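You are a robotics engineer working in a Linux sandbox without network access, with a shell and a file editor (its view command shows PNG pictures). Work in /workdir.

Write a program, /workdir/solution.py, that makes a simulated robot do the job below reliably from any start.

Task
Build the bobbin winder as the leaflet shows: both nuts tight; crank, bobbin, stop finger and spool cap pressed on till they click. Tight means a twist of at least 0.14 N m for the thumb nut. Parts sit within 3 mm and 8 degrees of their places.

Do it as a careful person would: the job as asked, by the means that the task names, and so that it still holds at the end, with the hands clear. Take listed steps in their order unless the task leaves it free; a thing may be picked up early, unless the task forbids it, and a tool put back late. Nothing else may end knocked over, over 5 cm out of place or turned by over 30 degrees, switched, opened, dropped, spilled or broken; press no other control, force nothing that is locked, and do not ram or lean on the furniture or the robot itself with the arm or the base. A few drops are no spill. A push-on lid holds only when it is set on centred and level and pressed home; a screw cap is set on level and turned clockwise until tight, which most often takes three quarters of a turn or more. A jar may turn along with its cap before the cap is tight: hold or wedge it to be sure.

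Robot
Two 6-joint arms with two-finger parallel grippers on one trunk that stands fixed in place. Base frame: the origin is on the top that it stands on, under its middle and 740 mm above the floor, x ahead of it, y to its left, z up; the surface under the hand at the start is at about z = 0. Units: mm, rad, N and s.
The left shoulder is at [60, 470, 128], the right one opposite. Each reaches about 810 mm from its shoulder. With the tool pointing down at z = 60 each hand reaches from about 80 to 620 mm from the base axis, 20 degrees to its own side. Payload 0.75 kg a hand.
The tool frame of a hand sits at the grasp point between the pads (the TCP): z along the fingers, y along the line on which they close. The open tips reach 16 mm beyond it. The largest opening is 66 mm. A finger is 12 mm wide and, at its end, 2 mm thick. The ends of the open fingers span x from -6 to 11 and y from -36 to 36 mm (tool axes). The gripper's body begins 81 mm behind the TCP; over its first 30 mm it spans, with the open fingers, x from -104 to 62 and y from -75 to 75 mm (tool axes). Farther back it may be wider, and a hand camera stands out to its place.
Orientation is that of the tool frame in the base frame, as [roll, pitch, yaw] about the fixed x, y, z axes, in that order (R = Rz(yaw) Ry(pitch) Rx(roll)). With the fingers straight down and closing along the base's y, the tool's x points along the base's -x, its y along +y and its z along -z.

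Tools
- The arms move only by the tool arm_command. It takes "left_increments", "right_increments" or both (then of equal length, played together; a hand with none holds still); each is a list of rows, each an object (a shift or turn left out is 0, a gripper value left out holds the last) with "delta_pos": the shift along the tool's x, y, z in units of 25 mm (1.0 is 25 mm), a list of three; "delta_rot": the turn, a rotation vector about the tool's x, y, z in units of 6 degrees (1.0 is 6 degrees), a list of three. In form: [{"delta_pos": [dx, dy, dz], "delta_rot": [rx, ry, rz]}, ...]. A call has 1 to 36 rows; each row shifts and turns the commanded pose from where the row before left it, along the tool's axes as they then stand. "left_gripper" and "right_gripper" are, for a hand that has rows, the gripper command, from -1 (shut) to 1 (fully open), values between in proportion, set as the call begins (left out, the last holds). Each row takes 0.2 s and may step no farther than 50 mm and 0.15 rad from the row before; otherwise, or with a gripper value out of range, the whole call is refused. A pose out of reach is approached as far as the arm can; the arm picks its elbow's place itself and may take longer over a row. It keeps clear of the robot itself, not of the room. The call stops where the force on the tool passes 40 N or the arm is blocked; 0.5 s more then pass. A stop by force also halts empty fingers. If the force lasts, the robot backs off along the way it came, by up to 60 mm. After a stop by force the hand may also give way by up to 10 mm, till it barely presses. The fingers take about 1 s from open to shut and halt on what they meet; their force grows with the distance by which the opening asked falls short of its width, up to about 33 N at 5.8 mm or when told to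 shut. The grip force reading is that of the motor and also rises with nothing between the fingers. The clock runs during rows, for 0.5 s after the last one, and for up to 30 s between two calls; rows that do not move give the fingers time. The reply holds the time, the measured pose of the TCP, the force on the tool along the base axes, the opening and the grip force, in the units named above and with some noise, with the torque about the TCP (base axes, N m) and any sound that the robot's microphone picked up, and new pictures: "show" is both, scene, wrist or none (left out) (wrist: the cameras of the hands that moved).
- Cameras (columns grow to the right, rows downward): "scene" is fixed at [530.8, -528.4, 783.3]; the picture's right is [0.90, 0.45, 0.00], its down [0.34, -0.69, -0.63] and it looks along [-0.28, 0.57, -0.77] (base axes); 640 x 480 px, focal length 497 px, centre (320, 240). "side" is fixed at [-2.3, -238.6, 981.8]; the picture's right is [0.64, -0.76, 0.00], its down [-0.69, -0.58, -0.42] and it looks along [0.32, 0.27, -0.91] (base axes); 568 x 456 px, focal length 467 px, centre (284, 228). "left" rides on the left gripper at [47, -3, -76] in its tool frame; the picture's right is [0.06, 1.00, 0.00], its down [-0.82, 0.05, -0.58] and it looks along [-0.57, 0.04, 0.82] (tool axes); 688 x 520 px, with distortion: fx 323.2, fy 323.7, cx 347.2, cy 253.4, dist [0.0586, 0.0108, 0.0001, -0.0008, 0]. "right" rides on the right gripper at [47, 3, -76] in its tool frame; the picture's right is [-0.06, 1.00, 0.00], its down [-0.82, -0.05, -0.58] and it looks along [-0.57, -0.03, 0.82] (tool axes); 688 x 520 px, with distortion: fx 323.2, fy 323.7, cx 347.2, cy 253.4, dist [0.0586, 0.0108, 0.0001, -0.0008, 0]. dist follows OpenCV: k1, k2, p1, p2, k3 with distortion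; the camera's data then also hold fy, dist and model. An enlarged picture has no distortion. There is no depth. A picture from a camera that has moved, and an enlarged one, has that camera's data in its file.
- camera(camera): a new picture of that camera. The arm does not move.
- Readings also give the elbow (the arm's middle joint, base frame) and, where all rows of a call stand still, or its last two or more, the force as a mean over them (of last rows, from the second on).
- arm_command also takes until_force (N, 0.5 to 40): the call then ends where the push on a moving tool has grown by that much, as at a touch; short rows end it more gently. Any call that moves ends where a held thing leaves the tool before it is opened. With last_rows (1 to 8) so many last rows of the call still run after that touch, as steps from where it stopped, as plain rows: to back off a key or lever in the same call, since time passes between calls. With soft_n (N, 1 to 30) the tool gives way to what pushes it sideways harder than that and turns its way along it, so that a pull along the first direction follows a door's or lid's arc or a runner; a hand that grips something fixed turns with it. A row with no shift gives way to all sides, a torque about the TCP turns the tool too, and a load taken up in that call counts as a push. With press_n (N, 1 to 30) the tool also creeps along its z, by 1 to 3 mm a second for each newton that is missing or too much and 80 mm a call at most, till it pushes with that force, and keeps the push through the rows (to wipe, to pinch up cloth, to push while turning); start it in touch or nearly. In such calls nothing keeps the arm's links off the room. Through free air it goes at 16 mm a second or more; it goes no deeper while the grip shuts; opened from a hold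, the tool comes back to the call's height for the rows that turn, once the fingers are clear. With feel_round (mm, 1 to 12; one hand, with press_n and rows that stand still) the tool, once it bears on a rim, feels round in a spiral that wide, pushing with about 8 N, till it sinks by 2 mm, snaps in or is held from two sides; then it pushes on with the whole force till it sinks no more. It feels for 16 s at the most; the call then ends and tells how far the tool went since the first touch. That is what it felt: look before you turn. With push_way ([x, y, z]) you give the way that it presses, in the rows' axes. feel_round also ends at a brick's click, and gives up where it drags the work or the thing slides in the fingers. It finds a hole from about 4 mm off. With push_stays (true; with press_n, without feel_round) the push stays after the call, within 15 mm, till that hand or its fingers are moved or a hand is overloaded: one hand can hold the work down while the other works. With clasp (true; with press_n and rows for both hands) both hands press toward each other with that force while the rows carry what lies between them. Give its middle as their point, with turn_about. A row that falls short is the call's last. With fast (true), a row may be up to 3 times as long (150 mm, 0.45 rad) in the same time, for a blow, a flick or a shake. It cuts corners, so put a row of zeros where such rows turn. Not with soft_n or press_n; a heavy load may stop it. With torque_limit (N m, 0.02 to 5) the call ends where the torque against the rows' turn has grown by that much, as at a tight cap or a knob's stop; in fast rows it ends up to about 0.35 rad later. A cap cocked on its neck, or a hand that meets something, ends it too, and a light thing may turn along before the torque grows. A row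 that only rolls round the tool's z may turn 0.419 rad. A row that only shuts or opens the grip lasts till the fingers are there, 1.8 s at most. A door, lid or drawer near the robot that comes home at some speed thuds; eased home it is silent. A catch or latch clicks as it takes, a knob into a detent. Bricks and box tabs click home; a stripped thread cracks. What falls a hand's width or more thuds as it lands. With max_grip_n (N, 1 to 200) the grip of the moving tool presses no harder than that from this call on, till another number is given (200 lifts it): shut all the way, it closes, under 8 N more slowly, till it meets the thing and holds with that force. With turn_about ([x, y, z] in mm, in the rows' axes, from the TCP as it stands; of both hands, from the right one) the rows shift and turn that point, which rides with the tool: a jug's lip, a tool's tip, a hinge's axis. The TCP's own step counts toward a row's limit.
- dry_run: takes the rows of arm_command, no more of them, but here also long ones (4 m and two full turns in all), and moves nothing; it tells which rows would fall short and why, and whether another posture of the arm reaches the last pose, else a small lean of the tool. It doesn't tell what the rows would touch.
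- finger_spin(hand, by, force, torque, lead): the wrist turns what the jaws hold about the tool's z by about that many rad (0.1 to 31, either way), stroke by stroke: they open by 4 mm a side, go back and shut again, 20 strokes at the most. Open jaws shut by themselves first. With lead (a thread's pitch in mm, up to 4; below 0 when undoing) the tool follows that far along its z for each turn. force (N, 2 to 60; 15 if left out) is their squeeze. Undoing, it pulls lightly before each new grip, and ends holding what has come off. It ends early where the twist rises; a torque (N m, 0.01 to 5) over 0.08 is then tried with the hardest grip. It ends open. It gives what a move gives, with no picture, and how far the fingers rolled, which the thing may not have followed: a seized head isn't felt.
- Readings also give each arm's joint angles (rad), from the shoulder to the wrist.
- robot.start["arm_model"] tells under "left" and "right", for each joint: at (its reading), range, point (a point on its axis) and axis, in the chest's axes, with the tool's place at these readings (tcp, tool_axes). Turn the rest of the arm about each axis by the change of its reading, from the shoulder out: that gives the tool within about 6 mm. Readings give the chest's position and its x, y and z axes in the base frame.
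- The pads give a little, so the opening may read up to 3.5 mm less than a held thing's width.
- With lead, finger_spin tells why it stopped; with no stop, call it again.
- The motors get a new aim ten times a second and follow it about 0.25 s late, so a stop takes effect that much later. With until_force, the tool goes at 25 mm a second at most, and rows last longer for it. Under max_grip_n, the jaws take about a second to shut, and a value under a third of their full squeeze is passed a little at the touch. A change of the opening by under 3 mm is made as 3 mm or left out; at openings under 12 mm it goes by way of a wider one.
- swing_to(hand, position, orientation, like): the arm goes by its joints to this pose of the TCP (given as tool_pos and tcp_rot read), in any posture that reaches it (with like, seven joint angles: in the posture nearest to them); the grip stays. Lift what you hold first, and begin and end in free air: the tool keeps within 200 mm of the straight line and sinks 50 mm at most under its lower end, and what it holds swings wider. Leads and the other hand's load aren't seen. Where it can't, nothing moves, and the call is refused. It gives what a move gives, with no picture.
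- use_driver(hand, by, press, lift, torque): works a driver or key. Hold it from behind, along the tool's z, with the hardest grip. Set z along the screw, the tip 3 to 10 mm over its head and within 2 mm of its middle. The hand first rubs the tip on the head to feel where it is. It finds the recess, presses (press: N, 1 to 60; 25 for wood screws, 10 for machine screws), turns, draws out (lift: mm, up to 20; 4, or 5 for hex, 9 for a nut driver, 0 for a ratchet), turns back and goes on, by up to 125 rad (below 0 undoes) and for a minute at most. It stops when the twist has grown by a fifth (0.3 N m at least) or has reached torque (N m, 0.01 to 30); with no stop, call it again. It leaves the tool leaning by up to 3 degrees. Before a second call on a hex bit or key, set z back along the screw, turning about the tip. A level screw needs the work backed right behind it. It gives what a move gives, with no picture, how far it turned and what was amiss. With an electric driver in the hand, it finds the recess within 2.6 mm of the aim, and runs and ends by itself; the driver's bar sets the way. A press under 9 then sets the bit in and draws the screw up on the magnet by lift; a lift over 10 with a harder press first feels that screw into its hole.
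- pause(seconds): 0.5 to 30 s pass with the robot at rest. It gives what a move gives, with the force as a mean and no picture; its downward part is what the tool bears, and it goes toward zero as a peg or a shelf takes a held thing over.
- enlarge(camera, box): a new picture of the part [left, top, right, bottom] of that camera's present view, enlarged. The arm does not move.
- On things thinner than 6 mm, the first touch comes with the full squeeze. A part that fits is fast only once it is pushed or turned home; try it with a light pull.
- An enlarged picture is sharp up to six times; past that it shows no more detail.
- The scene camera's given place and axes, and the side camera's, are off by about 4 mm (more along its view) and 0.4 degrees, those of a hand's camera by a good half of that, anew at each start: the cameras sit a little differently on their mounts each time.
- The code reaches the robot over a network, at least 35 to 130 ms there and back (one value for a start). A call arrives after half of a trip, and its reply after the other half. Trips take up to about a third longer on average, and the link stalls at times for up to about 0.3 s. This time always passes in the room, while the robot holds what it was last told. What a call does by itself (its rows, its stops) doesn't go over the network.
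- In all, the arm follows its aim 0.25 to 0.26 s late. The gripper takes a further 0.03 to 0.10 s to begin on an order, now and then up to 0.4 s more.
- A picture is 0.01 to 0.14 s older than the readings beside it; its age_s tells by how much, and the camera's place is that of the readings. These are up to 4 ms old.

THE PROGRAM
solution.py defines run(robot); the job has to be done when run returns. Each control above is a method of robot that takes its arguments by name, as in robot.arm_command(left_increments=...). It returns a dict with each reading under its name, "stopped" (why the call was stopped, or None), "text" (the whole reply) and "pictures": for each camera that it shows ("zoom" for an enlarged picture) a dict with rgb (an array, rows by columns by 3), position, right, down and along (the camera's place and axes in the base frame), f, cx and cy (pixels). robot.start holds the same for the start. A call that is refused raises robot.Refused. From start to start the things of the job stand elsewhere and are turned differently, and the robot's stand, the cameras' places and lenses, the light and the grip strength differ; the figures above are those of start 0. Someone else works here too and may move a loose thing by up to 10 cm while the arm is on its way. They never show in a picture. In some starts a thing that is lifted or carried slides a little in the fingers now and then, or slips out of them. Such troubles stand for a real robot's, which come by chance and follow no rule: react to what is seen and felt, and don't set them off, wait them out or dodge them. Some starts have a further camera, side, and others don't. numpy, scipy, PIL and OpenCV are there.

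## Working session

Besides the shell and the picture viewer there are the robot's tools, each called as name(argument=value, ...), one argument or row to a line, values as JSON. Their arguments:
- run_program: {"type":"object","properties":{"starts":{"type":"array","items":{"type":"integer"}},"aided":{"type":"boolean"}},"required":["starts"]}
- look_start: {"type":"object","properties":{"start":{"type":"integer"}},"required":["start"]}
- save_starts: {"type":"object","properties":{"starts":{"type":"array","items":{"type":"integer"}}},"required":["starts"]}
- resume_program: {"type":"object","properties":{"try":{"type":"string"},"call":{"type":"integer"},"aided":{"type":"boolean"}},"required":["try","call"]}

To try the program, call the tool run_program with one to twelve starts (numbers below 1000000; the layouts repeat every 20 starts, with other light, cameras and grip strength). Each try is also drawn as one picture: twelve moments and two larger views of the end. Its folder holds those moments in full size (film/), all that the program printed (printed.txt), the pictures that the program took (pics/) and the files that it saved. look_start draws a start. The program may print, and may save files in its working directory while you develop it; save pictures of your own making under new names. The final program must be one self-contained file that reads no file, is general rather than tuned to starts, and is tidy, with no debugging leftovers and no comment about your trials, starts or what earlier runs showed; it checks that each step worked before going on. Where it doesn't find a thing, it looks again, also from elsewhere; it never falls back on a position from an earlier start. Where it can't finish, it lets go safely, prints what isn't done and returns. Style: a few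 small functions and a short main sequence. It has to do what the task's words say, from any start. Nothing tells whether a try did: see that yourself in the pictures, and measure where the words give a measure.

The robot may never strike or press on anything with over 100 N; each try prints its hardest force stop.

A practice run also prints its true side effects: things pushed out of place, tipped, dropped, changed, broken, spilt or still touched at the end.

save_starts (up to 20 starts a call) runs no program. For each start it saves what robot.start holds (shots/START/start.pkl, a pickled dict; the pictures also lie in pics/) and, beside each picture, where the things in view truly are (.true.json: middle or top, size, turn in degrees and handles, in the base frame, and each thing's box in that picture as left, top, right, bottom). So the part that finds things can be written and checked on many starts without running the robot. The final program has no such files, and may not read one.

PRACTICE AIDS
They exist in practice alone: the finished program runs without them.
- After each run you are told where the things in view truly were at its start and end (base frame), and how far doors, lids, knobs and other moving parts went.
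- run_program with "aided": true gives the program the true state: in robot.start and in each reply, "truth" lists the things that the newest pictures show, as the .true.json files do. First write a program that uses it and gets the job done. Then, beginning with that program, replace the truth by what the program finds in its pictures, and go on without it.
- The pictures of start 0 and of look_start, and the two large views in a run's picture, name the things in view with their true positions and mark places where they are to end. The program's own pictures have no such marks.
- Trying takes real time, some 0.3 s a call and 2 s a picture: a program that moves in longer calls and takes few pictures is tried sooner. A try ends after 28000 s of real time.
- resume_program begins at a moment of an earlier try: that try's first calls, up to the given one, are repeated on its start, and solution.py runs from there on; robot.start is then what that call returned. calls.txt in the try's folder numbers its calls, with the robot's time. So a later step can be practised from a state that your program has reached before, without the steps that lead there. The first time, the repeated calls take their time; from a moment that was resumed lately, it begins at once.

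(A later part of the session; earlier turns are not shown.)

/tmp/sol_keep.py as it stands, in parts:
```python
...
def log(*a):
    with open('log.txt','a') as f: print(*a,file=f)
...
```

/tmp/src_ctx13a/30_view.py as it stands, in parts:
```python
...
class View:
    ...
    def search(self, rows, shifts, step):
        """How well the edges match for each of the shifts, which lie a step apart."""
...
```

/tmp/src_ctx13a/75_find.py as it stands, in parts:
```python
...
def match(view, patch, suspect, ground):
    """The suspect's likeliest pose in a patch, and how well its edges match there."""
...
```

run_program(
  starts=[144,145,146,147,148,149,150,151,152,153,154,155],
)

```text
start 144: the program ran to its end; ended at 1802 s after 1197 calls; force stops 0; side effects: none; picture: runs/061_start144/film.png
truly, at the start (base frame, mm): drive wheel middle [183.0, -165.0, 24.0], turned -143.0 degrees; idler hub middle [332.0, 287.0, 7.0], turned -74.0 degrees; rubber tyre middle [247.0, 416.0, 5.0], turned 3.0 degrees; bridge plate middle [305.0, 46.0, 16.0], turned -104.0 degrees; spool pin middle [237.0, 242.0, 49.0], turned -106.0 degrees; felt pad middle [266.0, 341.0, 20.0], turned -106.0 degrees; thread spool middle [156.0, 319.0, 26.0], turned 134.0 degrees; thread guide middle [251.0, 292.0, 32.0], turned -106.0 degrees; thumb nut middle [150.0, -367.0, 7.0], turned 90.0 degrees; thumb nut middle [195.0, -250.0, 7.0], turned 89.0 degrees; crank middle [305.0, -91.0, 8.0], turned -33.0 degrees; bobbin middle [327.0, 232.0, 6.0], turned 144.0 degrees; stop finger middle [196.0, -336.0, 6.0], turned -59.0 degrees; bridge rest middle [305.0, 47.0, 6.0], turned -104.0 degrees; winder base middle [170.0, 30.0, 29.0], turned -90.0 degrees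; leaflet middle [518.0, 12.0, 133.0], turned -92.0 degrees
truly, at the end (base frame, mm): drive wheel middle [155.0, -16.0, 42.0], turned -129.0 degrees; idler hub middle [155.0, 27.0, 25.0], turned -136.0 degrees; rubber tyre middle [155.0, 27.0, 26.0], turned -73.0 degrees; bridge plate middle [155.0, 9.0, 38.0], turned -90.0 degrees; spool pin middle [187.0, 124.0, 57.0], turned -138.0 degrees; felt pad middle [187.0, 123.0, 32.0], turned 0.0 degrees; thread spool middle [187.0, 123.0, 60.0], turned 119.0 degrees; thread guide middle [201.0, 90.0, 40.0], turned -90.0 degrees; thumb nut middle [155.0, 81.0, 48.0], turned -135.0 degrees; thumb nut middle [154.0, -61.0, 48.0], turned 91.0 degrees; crank middle [154.0, -32.0, 73.0], turned -91.0 degrees; bobbin middle [155.0, 53.0, 56.0], turned 114.0 degrees; stop finger middle [182.0, 52.0, 56.0], turned -88.0 degrees; spool cap middle [187.0, 124.0, 93.0], turned 70.0 degrees; pin rest middle [252.0, 291.0, 13.0], turned -107.0 degrees; thread cone middle [550.0, 525.0, 57.0], turned -20.0 degrees
The bobbin winder is built.

start 145: the program ran to its end; ended at 1685 s after 1072 calls; force stops 0; side effects: none; picture: runs/061_start145/film.png
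truly, at the start (base frame, mm): drive wheel middle [154.0, -146.0, 24.0], turned -42.0 degrees; idler hub middle [109.0, 216.0, 7.0], turned -63.0 degrees; rubber tyre middle [366.0, 39.0, 5.0], turned -74.0 degrees; spindle middle [447.0, 327.0, 23.0], turned -20.0 degrees; bridge plate middle [451.0, -51.0, 16.0], turned -102.0 degrees; spool pin middle [246.0, 121.0, 49.0], turned -118.0 degrees; felt pad middle [295.0, 213.0, 20.0], turned -118.0 degrees; thread spool middle [252.0, 341.0, 26.0], turned -132.0 degrees; thread guide middle [270.0, 167.0, 32.0], turned -118.0 degrees; thumb nut middle [371.0, -157.0, 7.0], turned 141.0 degrees; thumb nut middle [351.0, -269.0, 7.0], turned -50.0 degrees; crank middle [414.0, -374.0, 8.0], turned 126.0 degrees; bobbin middle [369.0, 171.0, 6.0], turned -102.0 degrees; stop finger middle [152.0, -353.0, 6.0], turned -44.0 degrees; spool cap middle [209.0, -272.0, 6.0], turned 122.0 degrees; winder base middle [270.0, -70.0, 29.0], turned -90.0 degrees
truly, at the end (base frame, mm): drive wheel middle [249.0, -106.0, 42.0], turned -57.0 degrees; idler hub middle [249.0, -62.0, 25.0], turned -63.0 degrees; rubber tyre middle [249.0, -62.0, 26.0], turned -58.0 degrees; spindle middle [249.0, -37.0, 41.0], turned -80.0 degrees; bridge plate middle [249.0, -79.0, 38.0], turned -90.0 degrees; spool pin middle [280.0, 35.0, 57.0], turned -125.0 degrees; felt pad middle [281.0, 34.0, 32.0], turned -164.0 degrees; thread spool middle [280.0, 34.0, 60.0], turned -162.0 degrees; thread guide middle [294.0, 1.0, 40.0], turned -90.0 degrees; thumb nut middle [248.0, -9.0, 48.0], turned 163.0 degrees; thumb nut middle [249.0, -151.0, 48.0], turned -32.0 degrees; crank middle [249.0, -121.0, 73.0], turned -89.0 degrees; bobbin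 middle [249.0, -37.0, 56.0], turned -132.0 degrees; stop finger middle [276.0, -37.0, 56.0], turned -90.0 degrees; spool cap middle [280.0, 35.0, 93.0], turned -72.0 degrees; pin rest middle [271.0, 163.0, 13.0], turned -118.0 degrees
The bobbin winder is built.

start 146: the program ran to its end; ended at 1815 s after 1215 calls; force stops 0; side effects: none; picture: runs/061_start146/film.png
truly, at the start (base frame, mm): drive wheel middle [200.0, -366.0, 24.0], turned 61.0 degrees; idler hub middle [251.0, 251.0, 7.0], turned -20.0 degrees; rubber tyre middle [206.0, 186.0, 5.0], turned 107.0 degrees; spindle middle [397.0, 26.0, 23.0], turned -168.0 degrees; bridge plate middle [291.0, -60.0, 16.0], turned -76.0 degrees; spool pin middle [304.0, 76.0, 49.0], turned -86.0 degrees; felt pad middle [296.0, 180.0, 20.0], turned -86.0 degrees; thread spool middle [85.0, 149.0, 26.0], turned -137.0 degrees; thread guide middle [300.0, 128.0, 32.0], turned -86.0 degrees; thumb nut middle [385.0, -180.0, 7.0], turned -36.0 degrees; thumb nut middle [259.0, -215.0, 7.0], turned 132.0 degrees; crank middle [348.0, -355.0, 8.0], turned -112.0 degrees; bobbin middle [304.0, 237.0, 6.0], turned 50.0 degrees; stop finger middle [254.0, -297.0, 6.0], turned -87.0 degrees; spool cap middle [373.0, 104.0, 6.0], turned -149.0 degrees; bridge rest middle [291.0, -59.0, 6.0], turned -76.0 degrees
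truly, at the end (base frame, mm): drive wheel middle [155.0, -66.0, 42.0], turned 106.0 degrees; idler hub middle [155.0, -23.0, 25.0], turned -58.0 degrees; rubber tyre middle [155.0, -23.0, 26.0], turned 92.0 degrees; spindle middle [156.0, 2.0, 41.0], turned -148.0 degrees; bridge plate middle [156.0, -40.0, 38.0], turned -90.0 degrees; spool pin middle [187.0, 73.0, 57.0], turned -102.0 degrees; felt pad middle [188.0, 73.0, 32.0], turned -119.0 degrees; thread spool middle [187.0, 73.0, 60.0], turned -122.0 degrees; thread guide middle [201.0, 40.0, 40.0], turned -89.0 degrees; thumb nut middle [155.0, -111.0, 48.0], turned -48.0 degrees; thumb nut middle [155.0, 31.0, 48.0], turned -161.0 degrees; crank middle [155.0, -82.0, 73.0], turned -90.0 degrees; bobbin middle [156.0, 2.0, 56.0], turned 21.0 degrees; stop finger middle [183.0, 2.0, 56.0], turned -91.0 degrees; spool cap middle [187.0, 73.0, 93.0], turned -180.0 degrees; pin rest middle [300.0, 127.0, 13.0], turned -86.0 degrees
crank: the crank is not where it was
The bobbin winder is built.

start 147: the program ran to its end; ended at 1715 s after 1105 calls; force stops 0; side effects: none; picture: runs/061_start147/film.png
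truly, at the start (base frame, mm): drive wheel middle [273.0, -411.0, 24.0], turned -28.0 degrees; idler hub middle [461.0, 238.0, 7.0], turned 114.0 degrees; rubber tyre middle [205.0, 328.0, 5.0], turned -120.0 degrees; spindle middle [325.0, 247.0, 23.0], turned -100.0 degrees; bridge plate middle [383.0, 69.0, 16.0], turned -87.0 degrees; spool pin middle [393.0, 209.0, 49.0], turned -92.0 degrees; felt pad middle [397.0, 313.0, 20.0], turned -92.0 degrees; thread spool middle [463.0, 437.0, 26.0], turned -65.0 degrees; thread guide middle [395.0, 261.0, 32.0], turned -92.0 degrees; thumb nut middle [150.0, -71.0, 7.0], turned 68.0 degrees; thumb nut middle [382.0, -239.0, 7.0], turned 37.0 degrees; crank middle [216.0, -213.0, 8.0], turned -85.0 degrees; bobbin middle [259.0, 250.0, 6.0], turned -51.0 degrees; stop finger middle [98.0, -298.0, 6.0], turned 23.0 degrees; spool cap middle [402.0, -77.0, 6.0], turned -22.0 degrees; winder base middle [270.0, 30.0, 29.0], turned -90.0 degrees
truly, at the end (base frame, mm): drive wheel middle [252.0, -19.0, 42.0], turned 16.0 degrees; idler hub middle [253.0, 24.0, 25.0], turned 68.0 degrees; rubber tyre middle [253.0, 24.0, 26.0], turned -167.0 degrees; spindle middle [253.0, 50.0, 41.0], turned -128.0 degrees; bridge plate middle [253.0, 7.0, 38.0], turned -91.0 degrees; spool pin middle [287.0, 121.0, 57.0], turned -125.0 degrees; felt pad middle [287.0, 120.0, 32.0], turned -2.0 degrees; thread spool middle [287.0, 120.0, 60.0], turned -127.0 degrees; thread guide middle [300.0, 87.0, 40.0], turned -91.0 degrees; thumb nut middle [251.0, -64.0, 48.0], turned 29.0 degrees; thumb nut middle [254.0, 78.0, 48.0], turned 22.0 degrees; crank middle [252.0, -34.0, 73.0], turned -90.0 degrees; bobbin middle [253.0, 50.0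, 56.0], turned -84.0 degrees; stop finger middle [281.0, 49.0, 56.0], turned -90.0 degrees; spool cap middle [287.0, 121.0, 93.0], turned 138.0 degrees; pin rest middle [397.0, 260.0, 13.0], turned -93.0 degrees
crank: the fingers did not get to the crank
The bobbin winder is built.

start 148: the program ran to its end; ended at 1739 s after 1173 calls; force stops 0; side effects: none; picture: runs/061_start148/film.png
truly, at the start (base frame, mm): drive wheel middle [53.0, -250.0, 24.0], turned -92.0 degrees; idler hub middle [-11.0, 125.0, 7.0], turned 114.0 degrees; rubber tyre middle [123.0, 199.0, 5.0], turned -122.0 degrees; spindle middle [165.0, -240.0, 23.0], turned 83.0 degrees; bridge plate middle [273.0, -24.0, 16.0], turned -90.0 degrees; spool pin middle [220.0, 139.0, 49.0], turned -78.0 degrees; felt pad middle [198.0, 241.0, 20.0], turned -78.0 degrees; thread spool middle [314.0, 106.0, 26.0], turned 155.0 degrees; thread guide middle [209.0, 190.0, 32.0], turned -78.0 degrees; thumb nut middle [284.0, -337.0, 7.0], turned 31.0 degrees; thumb nut middle [170.0, -411.0, 7.0], turned 6.0 degrees; crank middle [396.0, -403.0, 8.0], turned 165.0 degrees; bobbin middle [92.0, 315.0, 6.0], turned -126.0 degrees; stop finger middle [324.0, -217.0, 6.0], turned 155.0 degrees; spool cap middle [338.0, -3.0, 6.0], turned -117.0 degrees; bridge rest middle [273.0, -23.0, 6.0], turned -90.0 degrees
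truly, at the end (base frame, mm): drive wheel middle [106.0, -128.0, 42.0], turned -105.0 degrees; idler hub middle [104.0, -85.0, 25.0], turned 175.0 degrees; rubber tyre middle [104.0, -85.0, 26.0], turned -138.0 degrees; spindle middle [103.0, -59.0, 41.0], turned 113.0 degrees; bridge plate middle [105.0, -103.0, 38.0], turned -88.0 degrees; spool pin middle [133.0, 13.0, 57.0], turned -93.0 degrees; felt pad middle [133.0, 12.0, 32.0], turned 61.0 degrees; thread spool middle [133.0, 12.0, 60.0], turned 142.0 degrees; thread guide middle [148.0, -20.0, 40.0], turned -88.0 degrees; thumb nut middle [103.0, -31.0, 48.0], turned 21.0 degrees; thumb nut middle [106.0, -173.0, 48.0], turned 41.0 degrees; crank middle [106.0, -144.0, 73.0], turned -88.0 degrees; bobbin middle [103.0, -59.0, 56.0], turned -135.0 degrees; stop finger middle [131.0, -59.0, 56.0], turned -90.0 degrees; spool cap middle [133.0, 13.0, 93.0], turned -96.0 degrees; thread cone middle [500.0, 425.0, 57.0], turned -20.0 degrees
The bobbin winder is built.

start 149: the program ran to its end; ended at 2450 s after 1491 calls; force stops 0; side effects: none; picture: runs/061_start149/film.png
truly, at the start (base frame, mm): drive wheel middle [101.0, -336.0, 24.0], turned -53.0 degrees; idler hub middle [432.0, 132.0, 7.0], turned -94.0 degrees; spindle middle [309.0, 69.0, 23.0], turned 159.0 degrees; bridge plate middle [365.0, -48.0, 16.0], turned -57.0 degrees; spool pin middle [357.0, 147.0, 49.0], turned -62.0 degrees; felt pad middle [309.0, 239.0, 20.0], turned -62.0 degrees; thread spool middle [229.0, 114.0, 26.0], turned -166.0 degrees; thread guide middle [333.0, 193.0, 32.0], turned -62.0 degrees; thumb nut middle [436.0, -274.0, 7.0], turned -139.0 degrees; thumb nut middle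 [282.0, -377.0, 7.0], turned 125.0 degrees; crank middle [361.0, -232.0, 8.0], turned -173.0 degrees; bobbin middle [420.0, 72.0, 6.0], turned 105.0 degrees; stop finger middle [45.0, -149.0, 6.0], turned -45.0 degrees; spool cap middle [180.0, -304.0, 6.0], turned -15.0 degrees; pin rest middle [333.0, 193.0, 13.0], turned -62.0 degrees; bridge rest middle [365.0, -47.0, 6.0], turned -57.0 degrees
truly, at the end (base frame, mm): drive wheel middle [202.0, -122.0, 42.0], turned -52.0 degrees; idler hub middle [201.0, -78.0, 25.0], turned -130.0 degrees; rubber tyre middle [201.0, -78.0, 26.0], turned -96.0 degrees; spindle middle [201.0, -53.0, 41.0], turned 148.0 degrees; bridge plate middle [203.0, -95.0, 38.0], turned -89.0 degrees; spool pin middle [360.0, 145.0, 49.0], turned -64.0 degrees; felt pad middle [315.0, 243.0, 20.0], turned -88.0 degrees; thread spool middle [229.0, 114.0, 26.0], turned -166.0 degrees; thread guide middle [255.0, -15.0, 33.0], turned -91.0 degrees; thumb nut middle [200.0, -25.0, 48.0], turned -139.0 degrees; thumb nut middle [204.0, -167.0, 48.0], turned 91.0 degrees; crank middle [203.0, -137.0, 73.0], turned -88.0 degrees; bobbin middle [201.0, -53.0, 56.0], turned 61.0 degrees; stop finger middle [228.0, -52.0, 56.0], turned -90.0 degrees; spool cap middle [180.0, -304.0, 6.0], turned -15.0 degrees; pin rest middle [337.0, 195.0, 13.0], turned -65.0 degrees
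thread guide: the thread guide is out of reach
thread guide: the thread guide is out of reach
thread guide: the fingers missed the thread guide
thread guide: the fingers missed the thread guide
thread guide: the fingers did not get to the thread guide
thread guide: the fingers missed the thread guide
thread guide: the fingers missed the thread guide
thread guide: the fingers missed the thread guide
thread guide: the fingers missed the thread guide
thread guide: the fingers missed the thread guide
thread guide: the thread guide is not where it was
thread guide: the thread guide is out of reach
thread guide: the thread guide is out of reach
thread guide: the fingers missed the thread guide
thread guide: the fingers missed the thread guide
thread guide: the fingers missed the thread guide
Stopped: the thread guide could not be fitted
Not fitted: thread guide, spool pin, felt pad, thread spool, spool cap

start 150: the program ran to its end; ended at 1888 s after 1197 calls; force stops 0; side effects: none; picture: runs/061_start150/film.png
truly, at the start (base frame, mm): drive wheel middle [138.0, -222.0, 24.0], turned 34.0 degrees; idler hub middle [253.0, 251.0, 7.0], turned 134.0 degrees; rubber tyre middle [352.0, 408.0, 5.0], turned 61.0 degrees; spindle middle [332.0, 333.0, 23.0], turned -73.0 degrees; bridge plate middle [393.0, 38.0, 16.0], turned -120.0 degrees; spool pin middle [423.0, 236.0, 49.0], turned -80.0 degrees; felt pad middle [406.0, 339.0, 20.0], turned -80.0 degrees; thread spool middle [103.0, 247.0, 26.0], turned -2.0 degrees; thread guide middle [414.0, 288.0, 32.0], turned -80.0 degrees; thumb nut middle [273.0, -317.0, 7.0], turned -127.0 degrees; thumb nut middle [293.0, -208.0, 7.0], turned 41.0 degrees; crank middle [363.0, -311.0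, 8.0], turned 177.0 degrees; bobbin middle [184.0, 231.0, 6.0], turned 57.0 degrees; stop finger middle [143.0, -123.0, 6.0], turned 105.0 degrees; spool cap middle [387.0, -85.0, 6.0], turned 35.0 degrees; bridge rest middle [393.0, 39.0, 6.0], turned -120.0 degrees
truly, at the end (base frame, mm): drive wheel middle [248.0, -24.0, 42.0], turned -47.0 degrees; idler hub middle [249.0, 19.0, 25.0], turned 88.0 degrees; rubber tyre middle [249.0, 19.0, 26.0], turned -13.0 degrees; spindle middle [250.0, 45.0, 41.0], turned -119.0 degrees; bridge plate middle [249.0, 2.0, 38.0], turned -92.0 degrees; spool pin middle [284.0, 115.0, 57.0], turned -104.0 degrees; felt pad middle [284.0, 115.0, 32.0], turned -151.0 degrees; thread spool middle [284.0, 115.0, 60.0], turned 12.0 degrees; thread guide middle [297.0, 82.0, 40.0], turned -92.0 degrees; thumb nut middle [247.0, -69.0, 48.0], turned -124.0 degrees; thumb nut middle [251.0, 73.0, 48.0], turned 87.0 degrees; crank middle [247.0, -40.0, 73.0], turned -91.0 degrees; bobbin middle [250.0, 45.0, 56.0], turned 40.0 degrees; stop finger middle [277.0, 44.0, 56.0], turned -93.0 degrees; spool cap middle [284.0, 115.0, 93.0], turned 34.0 degrees; pin rest middle [414.0, 288.0, 13.0], turned -81.0 degrees
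drive wheel: the drive wheel is not where it was
The bobbin winder is built.

start 151: the program ran to its end; ended at 1563 s after 1039 calls; force stops 0; side effects: none; picture: runs/061_start151/film.png
truly, at the start (base frame, mm): drive wheel middle [90.0, -244.0, 24.0], turned -91.0 degrees; idler hub middle [290.0, 375.0, 7.0], turned -45.0 degrees; rubber tyre middle [121.0, 211.0, 5.0], turned -144.0 degrees; spindle middle [200.0, 403.0, 23.0], turned -134.0 degrees; bridge plate middle [324.0, 68.0, 16.0], turned -101.0 degrees; spool pin middle [411.0, 137.0, 49.0], turned -92.0 degrees; felt pad middle [415.0, 240.0, 20.0], turned -92.0 degrees; thread spool middle [290.0, 255.0, 26.0], turned 37.0 degrees; thread guide middle [413.0, 188.0, 32.0], turned -92.0 degrees; thumb nut middle [267.0, -144.0, 7.0], turned -52.0 degrees; thumb nut middle [312.0, -328.0, 7.0], turned 73.0 degrees; crank middle [403.0, -162.0, 8.0], turned -131.0 degrees; bobbin middle [123.0, 340.0, 6.0], turned 27.0 degrees; stop finger middle [256.0, -200.0, 6.0], turned -84.0 degrees; spool cap middle [170.0, -156.0, 6.0], turned 10.0 degrees; winder base middle [220.0, 30.0, 29.0], turned -90.0 degrees
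truly, at the end (base frame, mm): drive wheel middle [202.0, -13.0, 42.0], turned -105.0 degrees; idler hub middle [201.0, 30.0, 25.0], turned -119.0 degrees; rubber tyre middle [201.0, 30.0, 26.0], turned -161.0 degrees; spindle middle [202.0, 55.0, 41.0], turned 180.0 degrees; bridge plate middle [201.0, 12.0, 38.0], turned -90.0 degrees; spool pin middle [234.0, 127.0, 57.0], turned -108.0 degrees; felt pad middle [233.0, 127.0, 32.0], turned -134.0 degrees; thread spool middle [233.0, 127.0, 60.0], turned 20.0 degrees; thread guide middle [248.0, 94.0, 40.0], turned -89.0 degrees; thumb nut middle [202.0, 84.0, 48.0], turned -44.0 degrees; thumb nut middle [202.0, -58.0, 48.0], turned 96.0 degrees; crank middle [202.0, -29.0, 73.0], turned -89.0 degrees; bobbin middle [202.0, 55.0, 56.0], turned 13.0 degrees; stop finger middle [229.0, 56.0, 56.0], turned -90.0 degrees; spool cap middle [234.0, 127.0, 93.0], turned 24.0 degrees; pin rest middle [413.0, 186.0, 13.0], turned -92.0 degrees
The bobbin winder is built.

start 152: the program ran to its end; ended at 1758 s after 1164 calls; force stops 0; side effects: none; picture: runs/061_start152/film.png
truly, at the start (base frame, mm): drive wheel middle [41.0, -242.0, 24.0], turned -60.0 degrees; idler hub middle [439.0, 54.0, 7.0], turned -14.0 degrees; rubber tyre middle [412.0, 265.0, 5.0], turned -6.0 degrees; spindle middle [247.0, 230.0, 23.0], turned 58.0 degrees; bridge plate middle [414.0, -123.0, 16.0], turned -101.0 degrees; spool pin middle [362.0, 80.0, 49.0], turned -91.0 degrees; felt pad middle [365.0, 184.0, 20.0], turned -91.0 degrees; thread spool middle [170.0, 89.0, 26.0], turned -176.0 degrees; thread guide middle [364.0, 132.0, 32.0], turned -91.0 degrees; thumb nut middle [356.0, -19.0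, 7.0], turned 172.0 degrees; thumb nut middle [215.0, -484.0, 7.0], turned 103.0 degrees; crank middle [248.0, -251.0, 8.0], turned -4.0 degrees; bobbin middle [217.0, 99.0, 6.0], turned 3.0 degrees; stop finger middle [331.0, -246.0, 6.0], turned -77.0 degrees; spool cap middle [269.0, -386.0, 6.0], turned 112.0 degrees; winder base middle [270.0, -70.0, 29.0], turned -90.0 degrees
truly, at the end (base frame, mm): drive wheel middle [254.0, -119.0, 42.0], turned -87.0 degrees; idler hub middle [252.0, -75.0, 25.0], turned -39.0 degrees; rubber tyre middle [253.0, -75.0, 26.0], turned -62.0 degrees; spindle middle [252.0, -50.0, 41.0], turned 31.0 degrees; bridge plate middle [253.0, -92.0, 38.0], turned -89.0 degrees; spool pin middle [283.0, 22.0, 57.0], turned -119.0 degrees; felt pad middle [283.0, 22.0, 32.0], turned -134.0 degrees; thread spool middle [283.0, 22.0, 60.0], turned -82.0 degrees; thread guide middle [297.0, -11.0, 40.0], turned -89.0 degrees; thumb nut middle [252.0, -22.0, 48.0], turned 170.0 degrees; thumb nut middle [254.0, -164.0, 48.0], turned 130.0 degrees; crank middle [254.0, -134.0, 73.0], turned -88.0 degrees; bobbin middle [252.0, -50.0, 56.0], turned -61.0 degrees; stop finger middle [280.0, -50.0, 56.0], turned -85.0 degrees; spool cap middle [283.0, 22.0, 93.0], turned 160.0 degrees; pin rest middle [364.0, 131.0, 13.0], turned -91.0 degrees
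thread spool: the thread spool is not where it was
The bobbin winder is built.

start 153: the program ran to its end; ended at 1764 s after 1113 calls; force stops 0; side effects: none; picture: runs/061_start153/film.png
truly, at the start (base frame, mm): drive wheel middle [83.0, -249.0, 24.0], turned 139.0 degrees; idler hub middle [445.0, -35.0, 7.0], turned -82.0 degrees; rubber tyre middle [239.0, 315.0, 5.0], turned 20.0 degrees; spindle middle [242.0, 137.0, 23.0], turned -131.0 degrees; bridge plate middle [335.0, 23.0, 16.0], turned -112.0 degrees; spool pin middle [357.0, 173.0, 49.0], turned -88.0 degrees; felt pad middle [354.0, 277.0, 20.0], turned -88.0 degrees; thread spool middle [420.0, 306.0, 26.0], turned -165.0 degrees; thread guide middle [355.0, 225.0, 32.0], turned -88.0 degrees; thumb nut middle [317.0, -201.0, 7.0], turned -108.0 degrees; thumb nut middle [355.0, -289.0, 7.0], turned -175.0 degrees; crank middle [475.0, -297.0, 8.0], turned 18.0 degrees; bobbin middle [277.0, 230.0, 6.0], turned 36.0 degrees; stop finger middle [166.0, -205.0, 6.0], turned 98.0 degrees; spool cap middle [376.0, -113.0, 6.0], turned -83.0 degrees; pin rest middle [355.0, 225.0, 13.0], turned -88.0 degrees
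truly, at the end (base frame, mm): drive wheel middle [202.0, -70.0, 42.0], turned 126.0 degrees; idler hub middle [200.0, -27.0, 25.0], turned 21.0 degrees; rubber tyre middle [200.0, -27.0, 26.0], turned -18.0 degrees; spindle middle [200.0, -1.0, 41.0], turned -143.0 degrees; bridge plate middle [202.0, -43.0, 38.0], turned -88.0 degrees; spool pin middle [229.0, 71.0, 57.0], turned -120.0 degrees; felt pad middle [229.0, 71.0, 32.0], turned 15.0 degrees; thread spool middle [229.0, 71.0, 60.0], turned 152.0 degrees; thread guide middle [244.0, 39.0, 40.0], turned -88.0 degrees; thumb nut middle [198.0, 27.0, 48.0], turned -139.0 degrees; thumb nut middle [204.0, -115.0, 48.0], turned -142.0 degrees; crank middle [203.0, -85.0, 73.0], turned -88.0 degrees; bobbin middle [200.0, -1.0, 56.0], turned 8.0 degrees; stop finger middle [227.0, 0.0, 56.0], turned -87.0 degrees; spool cap middle [229.0, 71.0, 93.0], turned -52.0 degrees; pin rest middle [358.0, 222.0, 13.0], turned -89.0 degrees
idler hub: the fingers missed the idler hub
idler hub: the fingers missed the idler hub
The bobbin winder is built.

start 154: the program ran to its end; ended at 1699 s after 1127 calls; force stops 0; side effects: none; picture: runs/061_start154/film.png
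truly, at the start (base frame, mm): drive wheel middle [266.0, -149.0, 24.0], turned 174.0 degrees; idler hub middle [193.0, 212.0, 7.0], turned 165.0 degrees; rubber tyre middle [39.0, 161.0, 5.0], turned 73.0 degrees; spindle middle [368.0, -37.0, 23.0], turned 39.0 degrees; bridge plate middle [286.0, 32.0, 16.0], turned -97.0 degrees; spool pin middle [306.0, 171.0, 49.0], turned -97.0 degrees; felt pad middle [319.0, 274.0, 20.0], turned -97.0 degrees; thread spool middle [164.0, 349.0, 26.0], turned -69.0 degrees; thread guide middle [312.0, 223.0, 32.0], turned -97.0 degrees; thumb nut middle [364.0, -231.0, 7.0], turned -52.0 degrees; thumb nut middle [268.0, -224.0, 7.0], turned 38.0 degrees; crank middle [-28.0, -252.0, 8.0], turned 136.0 degrees; bobbin middle [352.0, 96.0, 6.0], turned -38.0 degrees; stop finger middle [94.0, -4.0, 6.0], turned 4.0 degrees; spool cap middle [120.0, -294.0, 6.0], turned 34.0 degrees; bridge rest middle [286.0, 33.0, 6.0], turned -97.0 degrees
truly, at the end (base frame, mm): drive wheel middle [154.0, -22.0, 42.0], turned -169.0 degrees; idler hub middle [153.0, 22.0, 25.0], turned 138.0 degrees; rubber tyre middle [153.0, 21.0, 26.0], turned 78.0 degrees; spindle middle [153.0, 47.0, 41.0], turned 58.0 degrees; bridge plate middle [154.0, 5.0, 38.0], turned -89.0 degrees; spool pin middle [183.0, 119.0, 57.0], turned -118.0 degrees; felt pad middle [183.0, 119.0, 32.0], turned 17.0 degrees; thread spool middle [183.0, 119.0, 60.0], turned -93.0 degrees; thread guide middle [198.0, 86.0, 40.0], turned -89.0 degrees; thumb nut middle [152.0, 75.0, 48.0], turned 135.0 degrees; thumb nut middle [155.0, -67.0, 48.0], turned 54.0 degrees; crank middle [154.0, -37.0, 73.0], turned -90.0 degrees; bobbin middle [153.0, 47.0, 56.0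], turned -63.0 degrees; stop finger middle [180.0, 48.0, 56.0], turned -90.0 degrees; spool cap middle [183.0, 119.0, 93.0], turned -116.0 degrees; pin rest middle [313.0, 221.0, 13.0], turned -97.0 degrees
The bobbin winder is built.

start 155: the program ran to its end; ended at 1743 s after 1142 calls; force stops 0; side effects: none; picture: runs/061_start155/film.png
truly, at the start (base frame, mm): drive wheel middle [216.0, -232.0, 24.0], turned -31.0 degrees; idler hub middle [508.0, 213.0, 7.0], turned 180.0 degrees; rubber tyre middle [425.0, 348.0, 5.0], turned -21.0 degrees; spindle middle [216.0, 182.0, 23.0], turned 152.0 degrees; bridge plate middle [323.0, -40.0, 16.0], turned -87.0 degrees; spool pin middle [423.0, 158.0, 49.0], turned -88.0 degrees; felt pad middle [420.0, 262.0, 20.0], turned -88.0 degrees; thread spool middle [-3.0, 105.0, 26.0], turned -172.0 degrees; thread guide middle [422.0, 210.0, 32.0], turned -88.0 degrees; thumb nut middle [128.0, -115.0, 7.0], turned 58.0 degrees; thumb nut middle [89.0, -314.0, 7.0], turned -37.0 degrees; crank middle [292.0, -342.0, 8.0], turned -68.0 degrees; bobbin middle [336.0, 92.0, 6.0], turned 126.0 degrees; stop finger middle [140.0, -221.0, 6.0], turned 35.0 degrees; spool cap middle [395.0, -227.0, 6.0], turned 157.0 degrees; bridge rest middle [323.0, -39.0, 6.0], turned -87.0 degrees
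truly, at the end (base frame, mm): drive wheel middle [200.0, -80.0, 42.0], turned -18.0 degrees; idler hub middle [198.0, -37.0, 25.0], turned -151.0 degrees; rubber tyre middle [198.0, -36.0, 26.0], turned -77.0 degrees; spindle middle [197.0, -11.0, 41.0], turned 140.0 degrees; bridge plate middle [199.0, -54.0, 38.0], turned -88.0 degrees; spool pin middle [226.0, 61.0, 57.0], turned -115.0 degrees; felt pad middle [226.0, 61.0, 32.0], turned -132.0 degrees; thread spool middle [226.0, 61.0, 60.0], turned 176.0 degrees; thread guide middle [241.0, 29.0, 40.0], turned -88.0 degrees; thumb nut middle [202.0, -125.0, 48.0], turned 19.0 degrees; thumb nut middle [196.0, 17.0, 48.0], turned -53.0 degrees; crank middle [201.0, -96.0, 73.0], turned -87.0 degrees; bobbin middle [197.0, -11.0, 56.0], turned 114.0 degrees; stop finger middle [225.0, -10.0, 56.0], turned -86.0 degrees; spool cap middle [226.0, 61.0, 93.0], turned -152.0 degrees; pin rest middle [423.0, 211.0, 13.0], turned -88.0 degrees
The bobbin winder is built.
```

```bash
cd /workdir/runs/061_start149 && awk '/PLAN thread guide/{f=1} f' log.txt | cut -c1-170 | head -90; ls *.jpg | tail -40 | tr '\n' ' '; ls *.pkl
```

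```text
PLAN thread guide left 889 seated yaw 27 0 lean -0
  seen 896 [-0.51 -0.96  2.16 -0.29 -0.03 -0.08] score 0.60 share 0.85
  grasp [ 2.   -0.7   0.11  0.1  -0.4  -0.04] width 4.8
  held 907 [-1.4  -0.04 -0.08  0.11 -1.52  0.35] tilt 1.5 share 0.87 0.83 pinch [ 3.56  0.   11.21]
  base 908 [ 0.27 -0.45  0.02  0.31 -0.06 -0.08] share 0.79
   engage True 916 [ 0.25  0.69 -4.84  0.79 -0.26 -0.08] F [ 1.2 -1.7  4. ] w 4.8
   down lead 14.0 917 [  0.43   0.18 -13.21   0.24   0.49   0.19] F [ 1.9 -5.3 14.7] w 4.8
  base 924 [ 0.3   0.01  0.03  0.2  -0.17 -0.02] share 0.74
  inspect 925 [ 0.23  0.84 -1.08  0.76 -0.27  3.24] score 0.31 share 0.71
  found bridge rest 0.43 [359.96 -49.32  -2.31] tilt 0
  found thread spool 0.86 [227.02 112.66  -2.39] tilt 1
  found thread guide 0.58 [242.86 -10.09  29.5 ] tilt 0
PLAN thread guide right 1023 seated yaw 360 0 lean -0
  seen 1030 [-0.13 -7.82 -2.33 -0.21  0.12 -7.22] score 0.36 share 0.55
  grasp [ 0.15  0.6   0.49  0.44  0.03 -0.  ] width 4.9
  held 1040 [ 2.6   1.14  0.37 -2.28  3.84  3.02] tilt 4.4 share 0.67 0.67 pinch [ 3.57  0.06 12.13]
  base 1041 [ 0.1  -0.08  0.11 -0.09  0.16 -0.19] share 0.78
   engage False 1051 [ 0.36  0.97 11.29  0.76 -0.41 -0.3 ] F [ -2.7 -10.1   7. ] w 4.8
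  held 1056 [-3.23  0.15  8.7  -0.53 -7.25  1.69] tilt 7.2 share 0.66 0.81 pinch [ 3.78 -0.04 20.84]
  base 1057 [ 0.06 -0.05 -0.11 -0.07  0.1   0.  ] share 0.78
   engage False 1073 [-0.07  0.19  2.7   0.31  0.27 -0.37] F [-3.4 -9.2  5.9] w 4.8
  held 1078 [ 0.84 -1.54  0.91  2.71  1.07 -0.89] tilt 2.6 share 0.81 0.67 pinch [ 4.11 -0.32 21.7 ]
  base 1079 [-0.33  0.21 -0.09 -0.04  0.04  0.06] share 0.78
   engage False 1090 [-1.04 -1.57  1.87  0.32 -0.34 -0.18] F [ -4.4 -10.8   6.5] w 4.8
   felt True 1091 [ 2.8  -0.32 -4.07  0.59 -0.52 -1.57] F [ 8.2 12.8 11.8] w 4.8
   down lead 14.0 1092 [ 3.49  0.79 -5.1   1.67 -0.96 -0.39] F [ 8.3  7.9 20.2] w 4.9
  base 1099 [ 0.48 -0.24 -0.19 -0.17 -0.02 -0.02] share 0.69
  inspect 1100 [-0.72 -0.38  1.03  2.48  0.61 -0.73] score 0.43 share 0.53
  found thread guide 0.55 [262.58 -16.66  21.95] tilt 90
TROUBLE 1119 the thread guide is out of reach None
TROUBLE 1119 the thread guide is out of reach None
  found thread guide 0.50 [ 266.39 -162.39   15.1 ] tilt 1
PLAN thread guide right 1135 seated yaw 89 360 lean -0
  seen 1140 [-1.38  5.59  3.93 -0.15  0.87  0.92] score 0.69 share 0.70
  grasp [-1.11  0.63 -0.41 -0.16 -0.23  0.22] width 0.0
TROUBLE 1148 the fingers missed the thread guide (array([ 263.96, -156.22,   41.59]), 0.0)
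PLAN thread guide right 1151 seated yaw 90 180 lean -0
  seen 1156 [ 0.16 -5.85  6.43 -0.15  1.1   0.24] score 0.69 share 0.69
  grasp [-1.33 -0.   -2.13 -0.47  0.03  0.52] width 0.0
TROUBLE 1164 the fingers missed the thread guide (array([ 264.27, -162.74,   42.33]), 0.0)
  found thread guide 0.44 [269.13 -31.59  20.34] tilt 90
PLAN thread guide right 1173 [300.   -60.     3.14] yaw 90 120 lean 90
  seen 1178 [-6.18 -7.87  0.09 -0.21 -0.05  0.7 ] score 0.45 share 0.56
TROUBLE 1193 the fingers did not get to the thread guide (array([264.56, -64.45,  28.89]), 16.2)
PLAN thread guide right 1196 [ 300.   -200.      3.14] yaw 271 91 lean 72
  seen 1201 [ 0.5  12.16 -0.32  0.11 -0.06 -0.06] score 0.54 share 0.51
  grasp [ 0.33  2.92  0.8   0.46 -0.21  0.12] width 0.0
TROUBLE 1209 the fingers missed the thread guide (array([264.18, -50.79,  18.3 ]), 0.0)
  found thread guide 0.50 [239.14 -22.38  30.38] tilt 0
PLAN thread guide left 1219 seated yaw 178 360 lean -0
  seen 1226 [12.22  3.74  4.51 -0.29  0.05  0.23] score 0.66 share 0.75
  grasp [-0.54 -0.83 -0.87  0.36  0.43  0.25] width 0.0
TROUBLE 1236 the fingers missed the thread guide (array([250.71, -19.25,  55.62]), 0.0)
PLAN thread guide left 1239 seated yaw 358 180 lean -0
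  seen 1244 [-12.65   0.48   3.56  -0.57  -0.1   -0.29] score 0.65 share 0.77
  grasp [-1.38 -0.01 -2.43  0.12  0.15 -0.3 ] width 0.0
TROUBLE 1252 the fingers missed the thread guide (array([237.25, -17.8 ,  53.14]), 0.0)
  found thread guide 0.47 [311.36 175.87  11.41] tilt 90
   dry 1263 every row is in reach
   dry 1264 every row is in reach
   dry 1265 every row is in reach
   dry 1266 every row is in reach
   dry 1267 every row is in reach
   dry 1268 every row is in reach
   dry 1269 every row is in reach
   dry 1270 every row is in reach
   dry 1271 every row is in reach
   dry 1272 every row is in reach
   dry 1273 every row is in reach
   dry 1274 left hand would fall short: row 4 (row 4: the arm would meet the robot's body; short by 7.
   dry 1275 every row is in reach
   dry 1276 every row is in reach
PLAN thread guide left 1276 [320.   300.     3.14] yaw 116 356 lean 90
  seen 1283 [ 2.12  8.23 -0.03  0.12 -0.22 -0.  ] score 0.33 share 0.57
  grasp [-0.39 -0.37  0.81  0.24  0.18  0.05] width 0.0
TROUBLE 1294 the fingers missed the thread guide (array([301.16, 208.05,   9.41]), 0.0)
PLAN thread guide left 1297 [280.   180.     3.14] yaw 116 176 lean 109
  seen 1302 [-2.5   7.68  0.25 -0.05 -0.18 -0.73] score 0.35 share 0.57
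  grasp [ 0.77 -0.61  1.89  0.27  0.01  0.15] width 0.0
TROUBLE 1312 the fingers missed the thread guide (array([299.99, 216.02,  12.26]), 0.0)
  found pin rest 0.67 [334.25 194.25   0.71] tilt 0
  found thread guide 0.57 [372.41 167.49  11.71] tilt 90
  found thread spool 0.76 [226.57 109.95  -1.47] tilt 0
PLAN thread guide left 1361 [300.    20.     3.14] yaw 295 235 lean 109
  seen 1366 [-6.55 -7.56  0.   -0.02 -0.03 -6.39] score 0.34 share 0.46
TROUBLE 1366 the thread guide is not where it was (array([362.32, 190.8 ,  41.79]), 17.3)
  found thread guide 0.48 [221.58 -31.96  20.11] tilt 90
TROUBLE 1380 the thread guide is out of reach None
TROUBLE 1380 the thread guide is out of reach None
  found thread guide 0.54 [266.99 -89.57  15.7 ] tilt 0
0779_held.jpg 0795_seen.jpg 0807_held.jpg 0808_base.jpg 0808_mate.jpg 0833_base.jpg 0834_insp.jpg 0839_seen.jpg 0856_held.jpg 0857_base.jpg 0872_base.jpg 0873_insp.jpg 0888_base.jpg 0889_insp.jpg 0896_seen.jpg 0907_held.jpg 0908_base.jpg 0924_base.jpg 0925_insp.jpg 1030_seen.jpg 1040_held.jpg 1041_base.jpg 1056_held.jpg 1057_base.jpg 1078_held.jpg 1079_base.jpg 1099_base.jpg 1100_insp.jpg 1140_seen.jpg 1156_seen.jpg 1178_seen.jpg 1201_seen.jpg 1226_seen.jpg 1244_seen.jpg 1283_seen.jpg 1302_seen.jpg 1366_seen.jpg 1391_seen.jpg 1408_seen.jpg 1476_seen.jpg cp_0.pkl
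cp_1.pkl
cp_2.pkl
cp_3.pkl
cp_4.pkl
cp_5.pkl
cp_6.pkl
cp_7.pkl
cp_8.pkl
cp_9.pkl
cp_found.pkl
rec.pkl
```

```bash
cd /workdir && cat dev/mont.py | head -20; python3 - <<'E'
import cv2,numpy as np
d='/workdir/runs/061_start149/'
ims=[cv2.imread(d+n) for n in ('0925_insp.jpg','1030_seen.jpg','1040_held.jpg','1100_insp.jpg')]
ims=[cv2.resize(i,(600,int(600*i.shape[0]/i.shape[1]))) for i in ims]
cv2.imwrite('/tmp/m.png',np.vstack([np.hstack(ims[:2]),np.hstack(ims[2:])]))
E
python3 -W ignore - <<'E'
import re,glob,numpy as np,collections
np.set_printoptions(precision=2,suppress=True,linewidth=200)
S=collections.defaultdict(list)
for f in sorted(glob.glob('/workdir/runs/0[3-6]*_start*/log.txt')):
    if int(f.split('/')[-2][:3])<38: continue
    name=None
    for l in open(f):
        w=l.split()
        if not w: continue
        if w[0]=='PLAN': name=re.match(r'PLAN (.*?) (left|right)',l)[1]
        if w[0]=='inspect' and name:
            m=re.search(r'\[([^\]]*)\]',l); v=np.array(m[1].split(),float); r=[float(x) for x in re.findall(r'-?\d+\.\d+',l[m.end():])]
            S[name].append((r[0]+r[1],r[0],r[1],f.split('/')[-2],w[1],v))
for n,L in S.items():
    L.sort(key=lambda x:x[0]); print(n,len(L),'median %.2f'%L[len(L)//2][0],' '.join('%.2f(%s:%s)'%(x[0],x[3][:3]+x[3][9:],x[4]) for x in L[:9]))
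E
```

```text
import cv2, numpy as np, sys, os
def mont(fs,out,cols=2,scale=1.,gain=True,label=True):
    ims=[]
    for f in fs:
        im=cv2.imread(f) if isinstance(f,str) else f
        im=im.astype(np.float32)
        if gain: im*=220/np.percentile(im,98)
        im=np.clip(im,0,255).astype(np.uint8)
        im=cv2.resize(im,(int(688*scale),int(520*scale)),interpolation=cv2.INTER_AREA if scale<1 else cv2.INTER_CUBIC)
        if label and isinstance(f,str): cv2.putText(im,os.path.basename(f)[:-4],(4,16),0,0.5,(255,0,255),1)
        ims.append(im)
    while len(ims)%cols: ims.append(ims[0]*0)
    cv2.imwrite(out,np.vstack([np.hstack(ims[i:i+cols]) for i in range(0,len(ims),cols)]))
if __name__=='__main__':
    mont(sys.argv[3:],'/tmp/m.png',int(sys.argv[1]),float(sys.argv[2]))
drive wheel 98 median 1.68 0.64(04185:104) 1.63(03983:164) 1.63(04183:264) 1.64(04791:127) 1.64(057110:112) 1.64(061145:115) 1.64(061147:126) 1.65(04062:125) 1.65(04074:134)
idler hub 95 median 1.68 1.57(058125:150) 1.58(058123:187) 1.60(04067:164) 1.61(061152:165) 1.62(04792:237) 1.62(05198:185) 1.62(061145:161) 1.63(03870:153) 1.63(057111:166)
rubber tyre 147 median 1.58 0.71(04181:197) 1.07(061152:210) 1.09(051103:200) 1.17(058123:228) 1.20(03983:248) 1.23(04778:220) 1.24(058125:194) 1.26(04182:240) 1.30(04077:184)
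spindle 97 median 1.49 0.29(03981:284) 1.43(061154:245) 1.43(057110:228) 1.43(057117:231) 1.44(03871:255) 1.44(03980:329) 1.44(04074:236) 1.44(04187:350) 1.44(04794:253)
bridge plate 97 median 1.72 0.32(04181:343) 0.34(03980:353) 0.37(03981:372) 0.38(04180:332) 0.38(04183:456) 0.40(04187:372) 0.43(03987:320) 0.44(03984:438) 0.52(03985:281)
thumb nut 1575 median 1.67 0.65(04074:358) 0.72(04186:453) 0.82(04185:655) 0.94(04074:343) 1.55(03980:609) 1.55(061147:468) 1.56(03980:828) 1.57(03980:776) 1.57(04788:500)
bobbin 160 median 1.55 0.25(03983:382) 0.38(04183:497) 0.41(03987:363) 0.70(03980:863) 1.44(051100:777) 1.44(05198:743) 1.45(04792:767) 1.46(03860:692) 1.46(04790:706)
crank 180 median 1.32 0.67(03861:854) 1.22(03870:751) 1.22(061151:778) 1.23(03858:843) 1.24(05199:801) 1.24(058121:918) 1.24(058126:906) 1.25(03859:841) 1.25(058124:903)
stop finger 274 median 1.59 1.14(04797:911) 1.21(04797:898) 1.32(04797:977) 1.34(04797:964) 1.38(04797:927) 1.40(04797:941) 1.44(03986:1001) 1.45(03986:1045) 1.46(03986:903)
thread guide 94 median 1.32 0.48(03980:1304) 0.59(03982:812) 0.75(04186:981) 0.78(03983:770) 0.93(04183:870) 0.96(061149:1100) 1.02(061149:925) 1.18(04789:863) 1.20(058122:975)
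spool pin 118 median 1.56 0.32(04186:1081) 0.36(04187:709) 0.44(04181:1238) 0.52(04184:2221) 0.53(03980:1338) 0.53(03984:1128) 0.53(04185:1280) 0.55(051106:996) 0.62(04180:726)
felt pad 87 median 1.73 0.23(03982:999) 0.62(03985:834) 0.73(03983:963) 0.88(03983:905) 0.90(04183:944) 1.31(03982:975) 1.64(051102:963) 1.66(057111:984) 1.66(04182:876)
thread spool 88 median 1.72 0.35(04182:897) 0.67(03983:1191) 1.46(03983:1270) 1.60(03981:1066) 1.66(058122:1110) 1.67(03985:932) 1.68(03871:1049) 1.68(03982:1348) 1.68(04790:1011)
spool cap 203 median 1.68 1.17(053106:1376) 1.20(053106:1313) 1.22(053106:1335) 1.22(053106:1396) 1.22(053106:1416) 1.25(053106:1437) 1.31(053106:1355) 1.40(04794:1331) 1.49(04795:1210)
```

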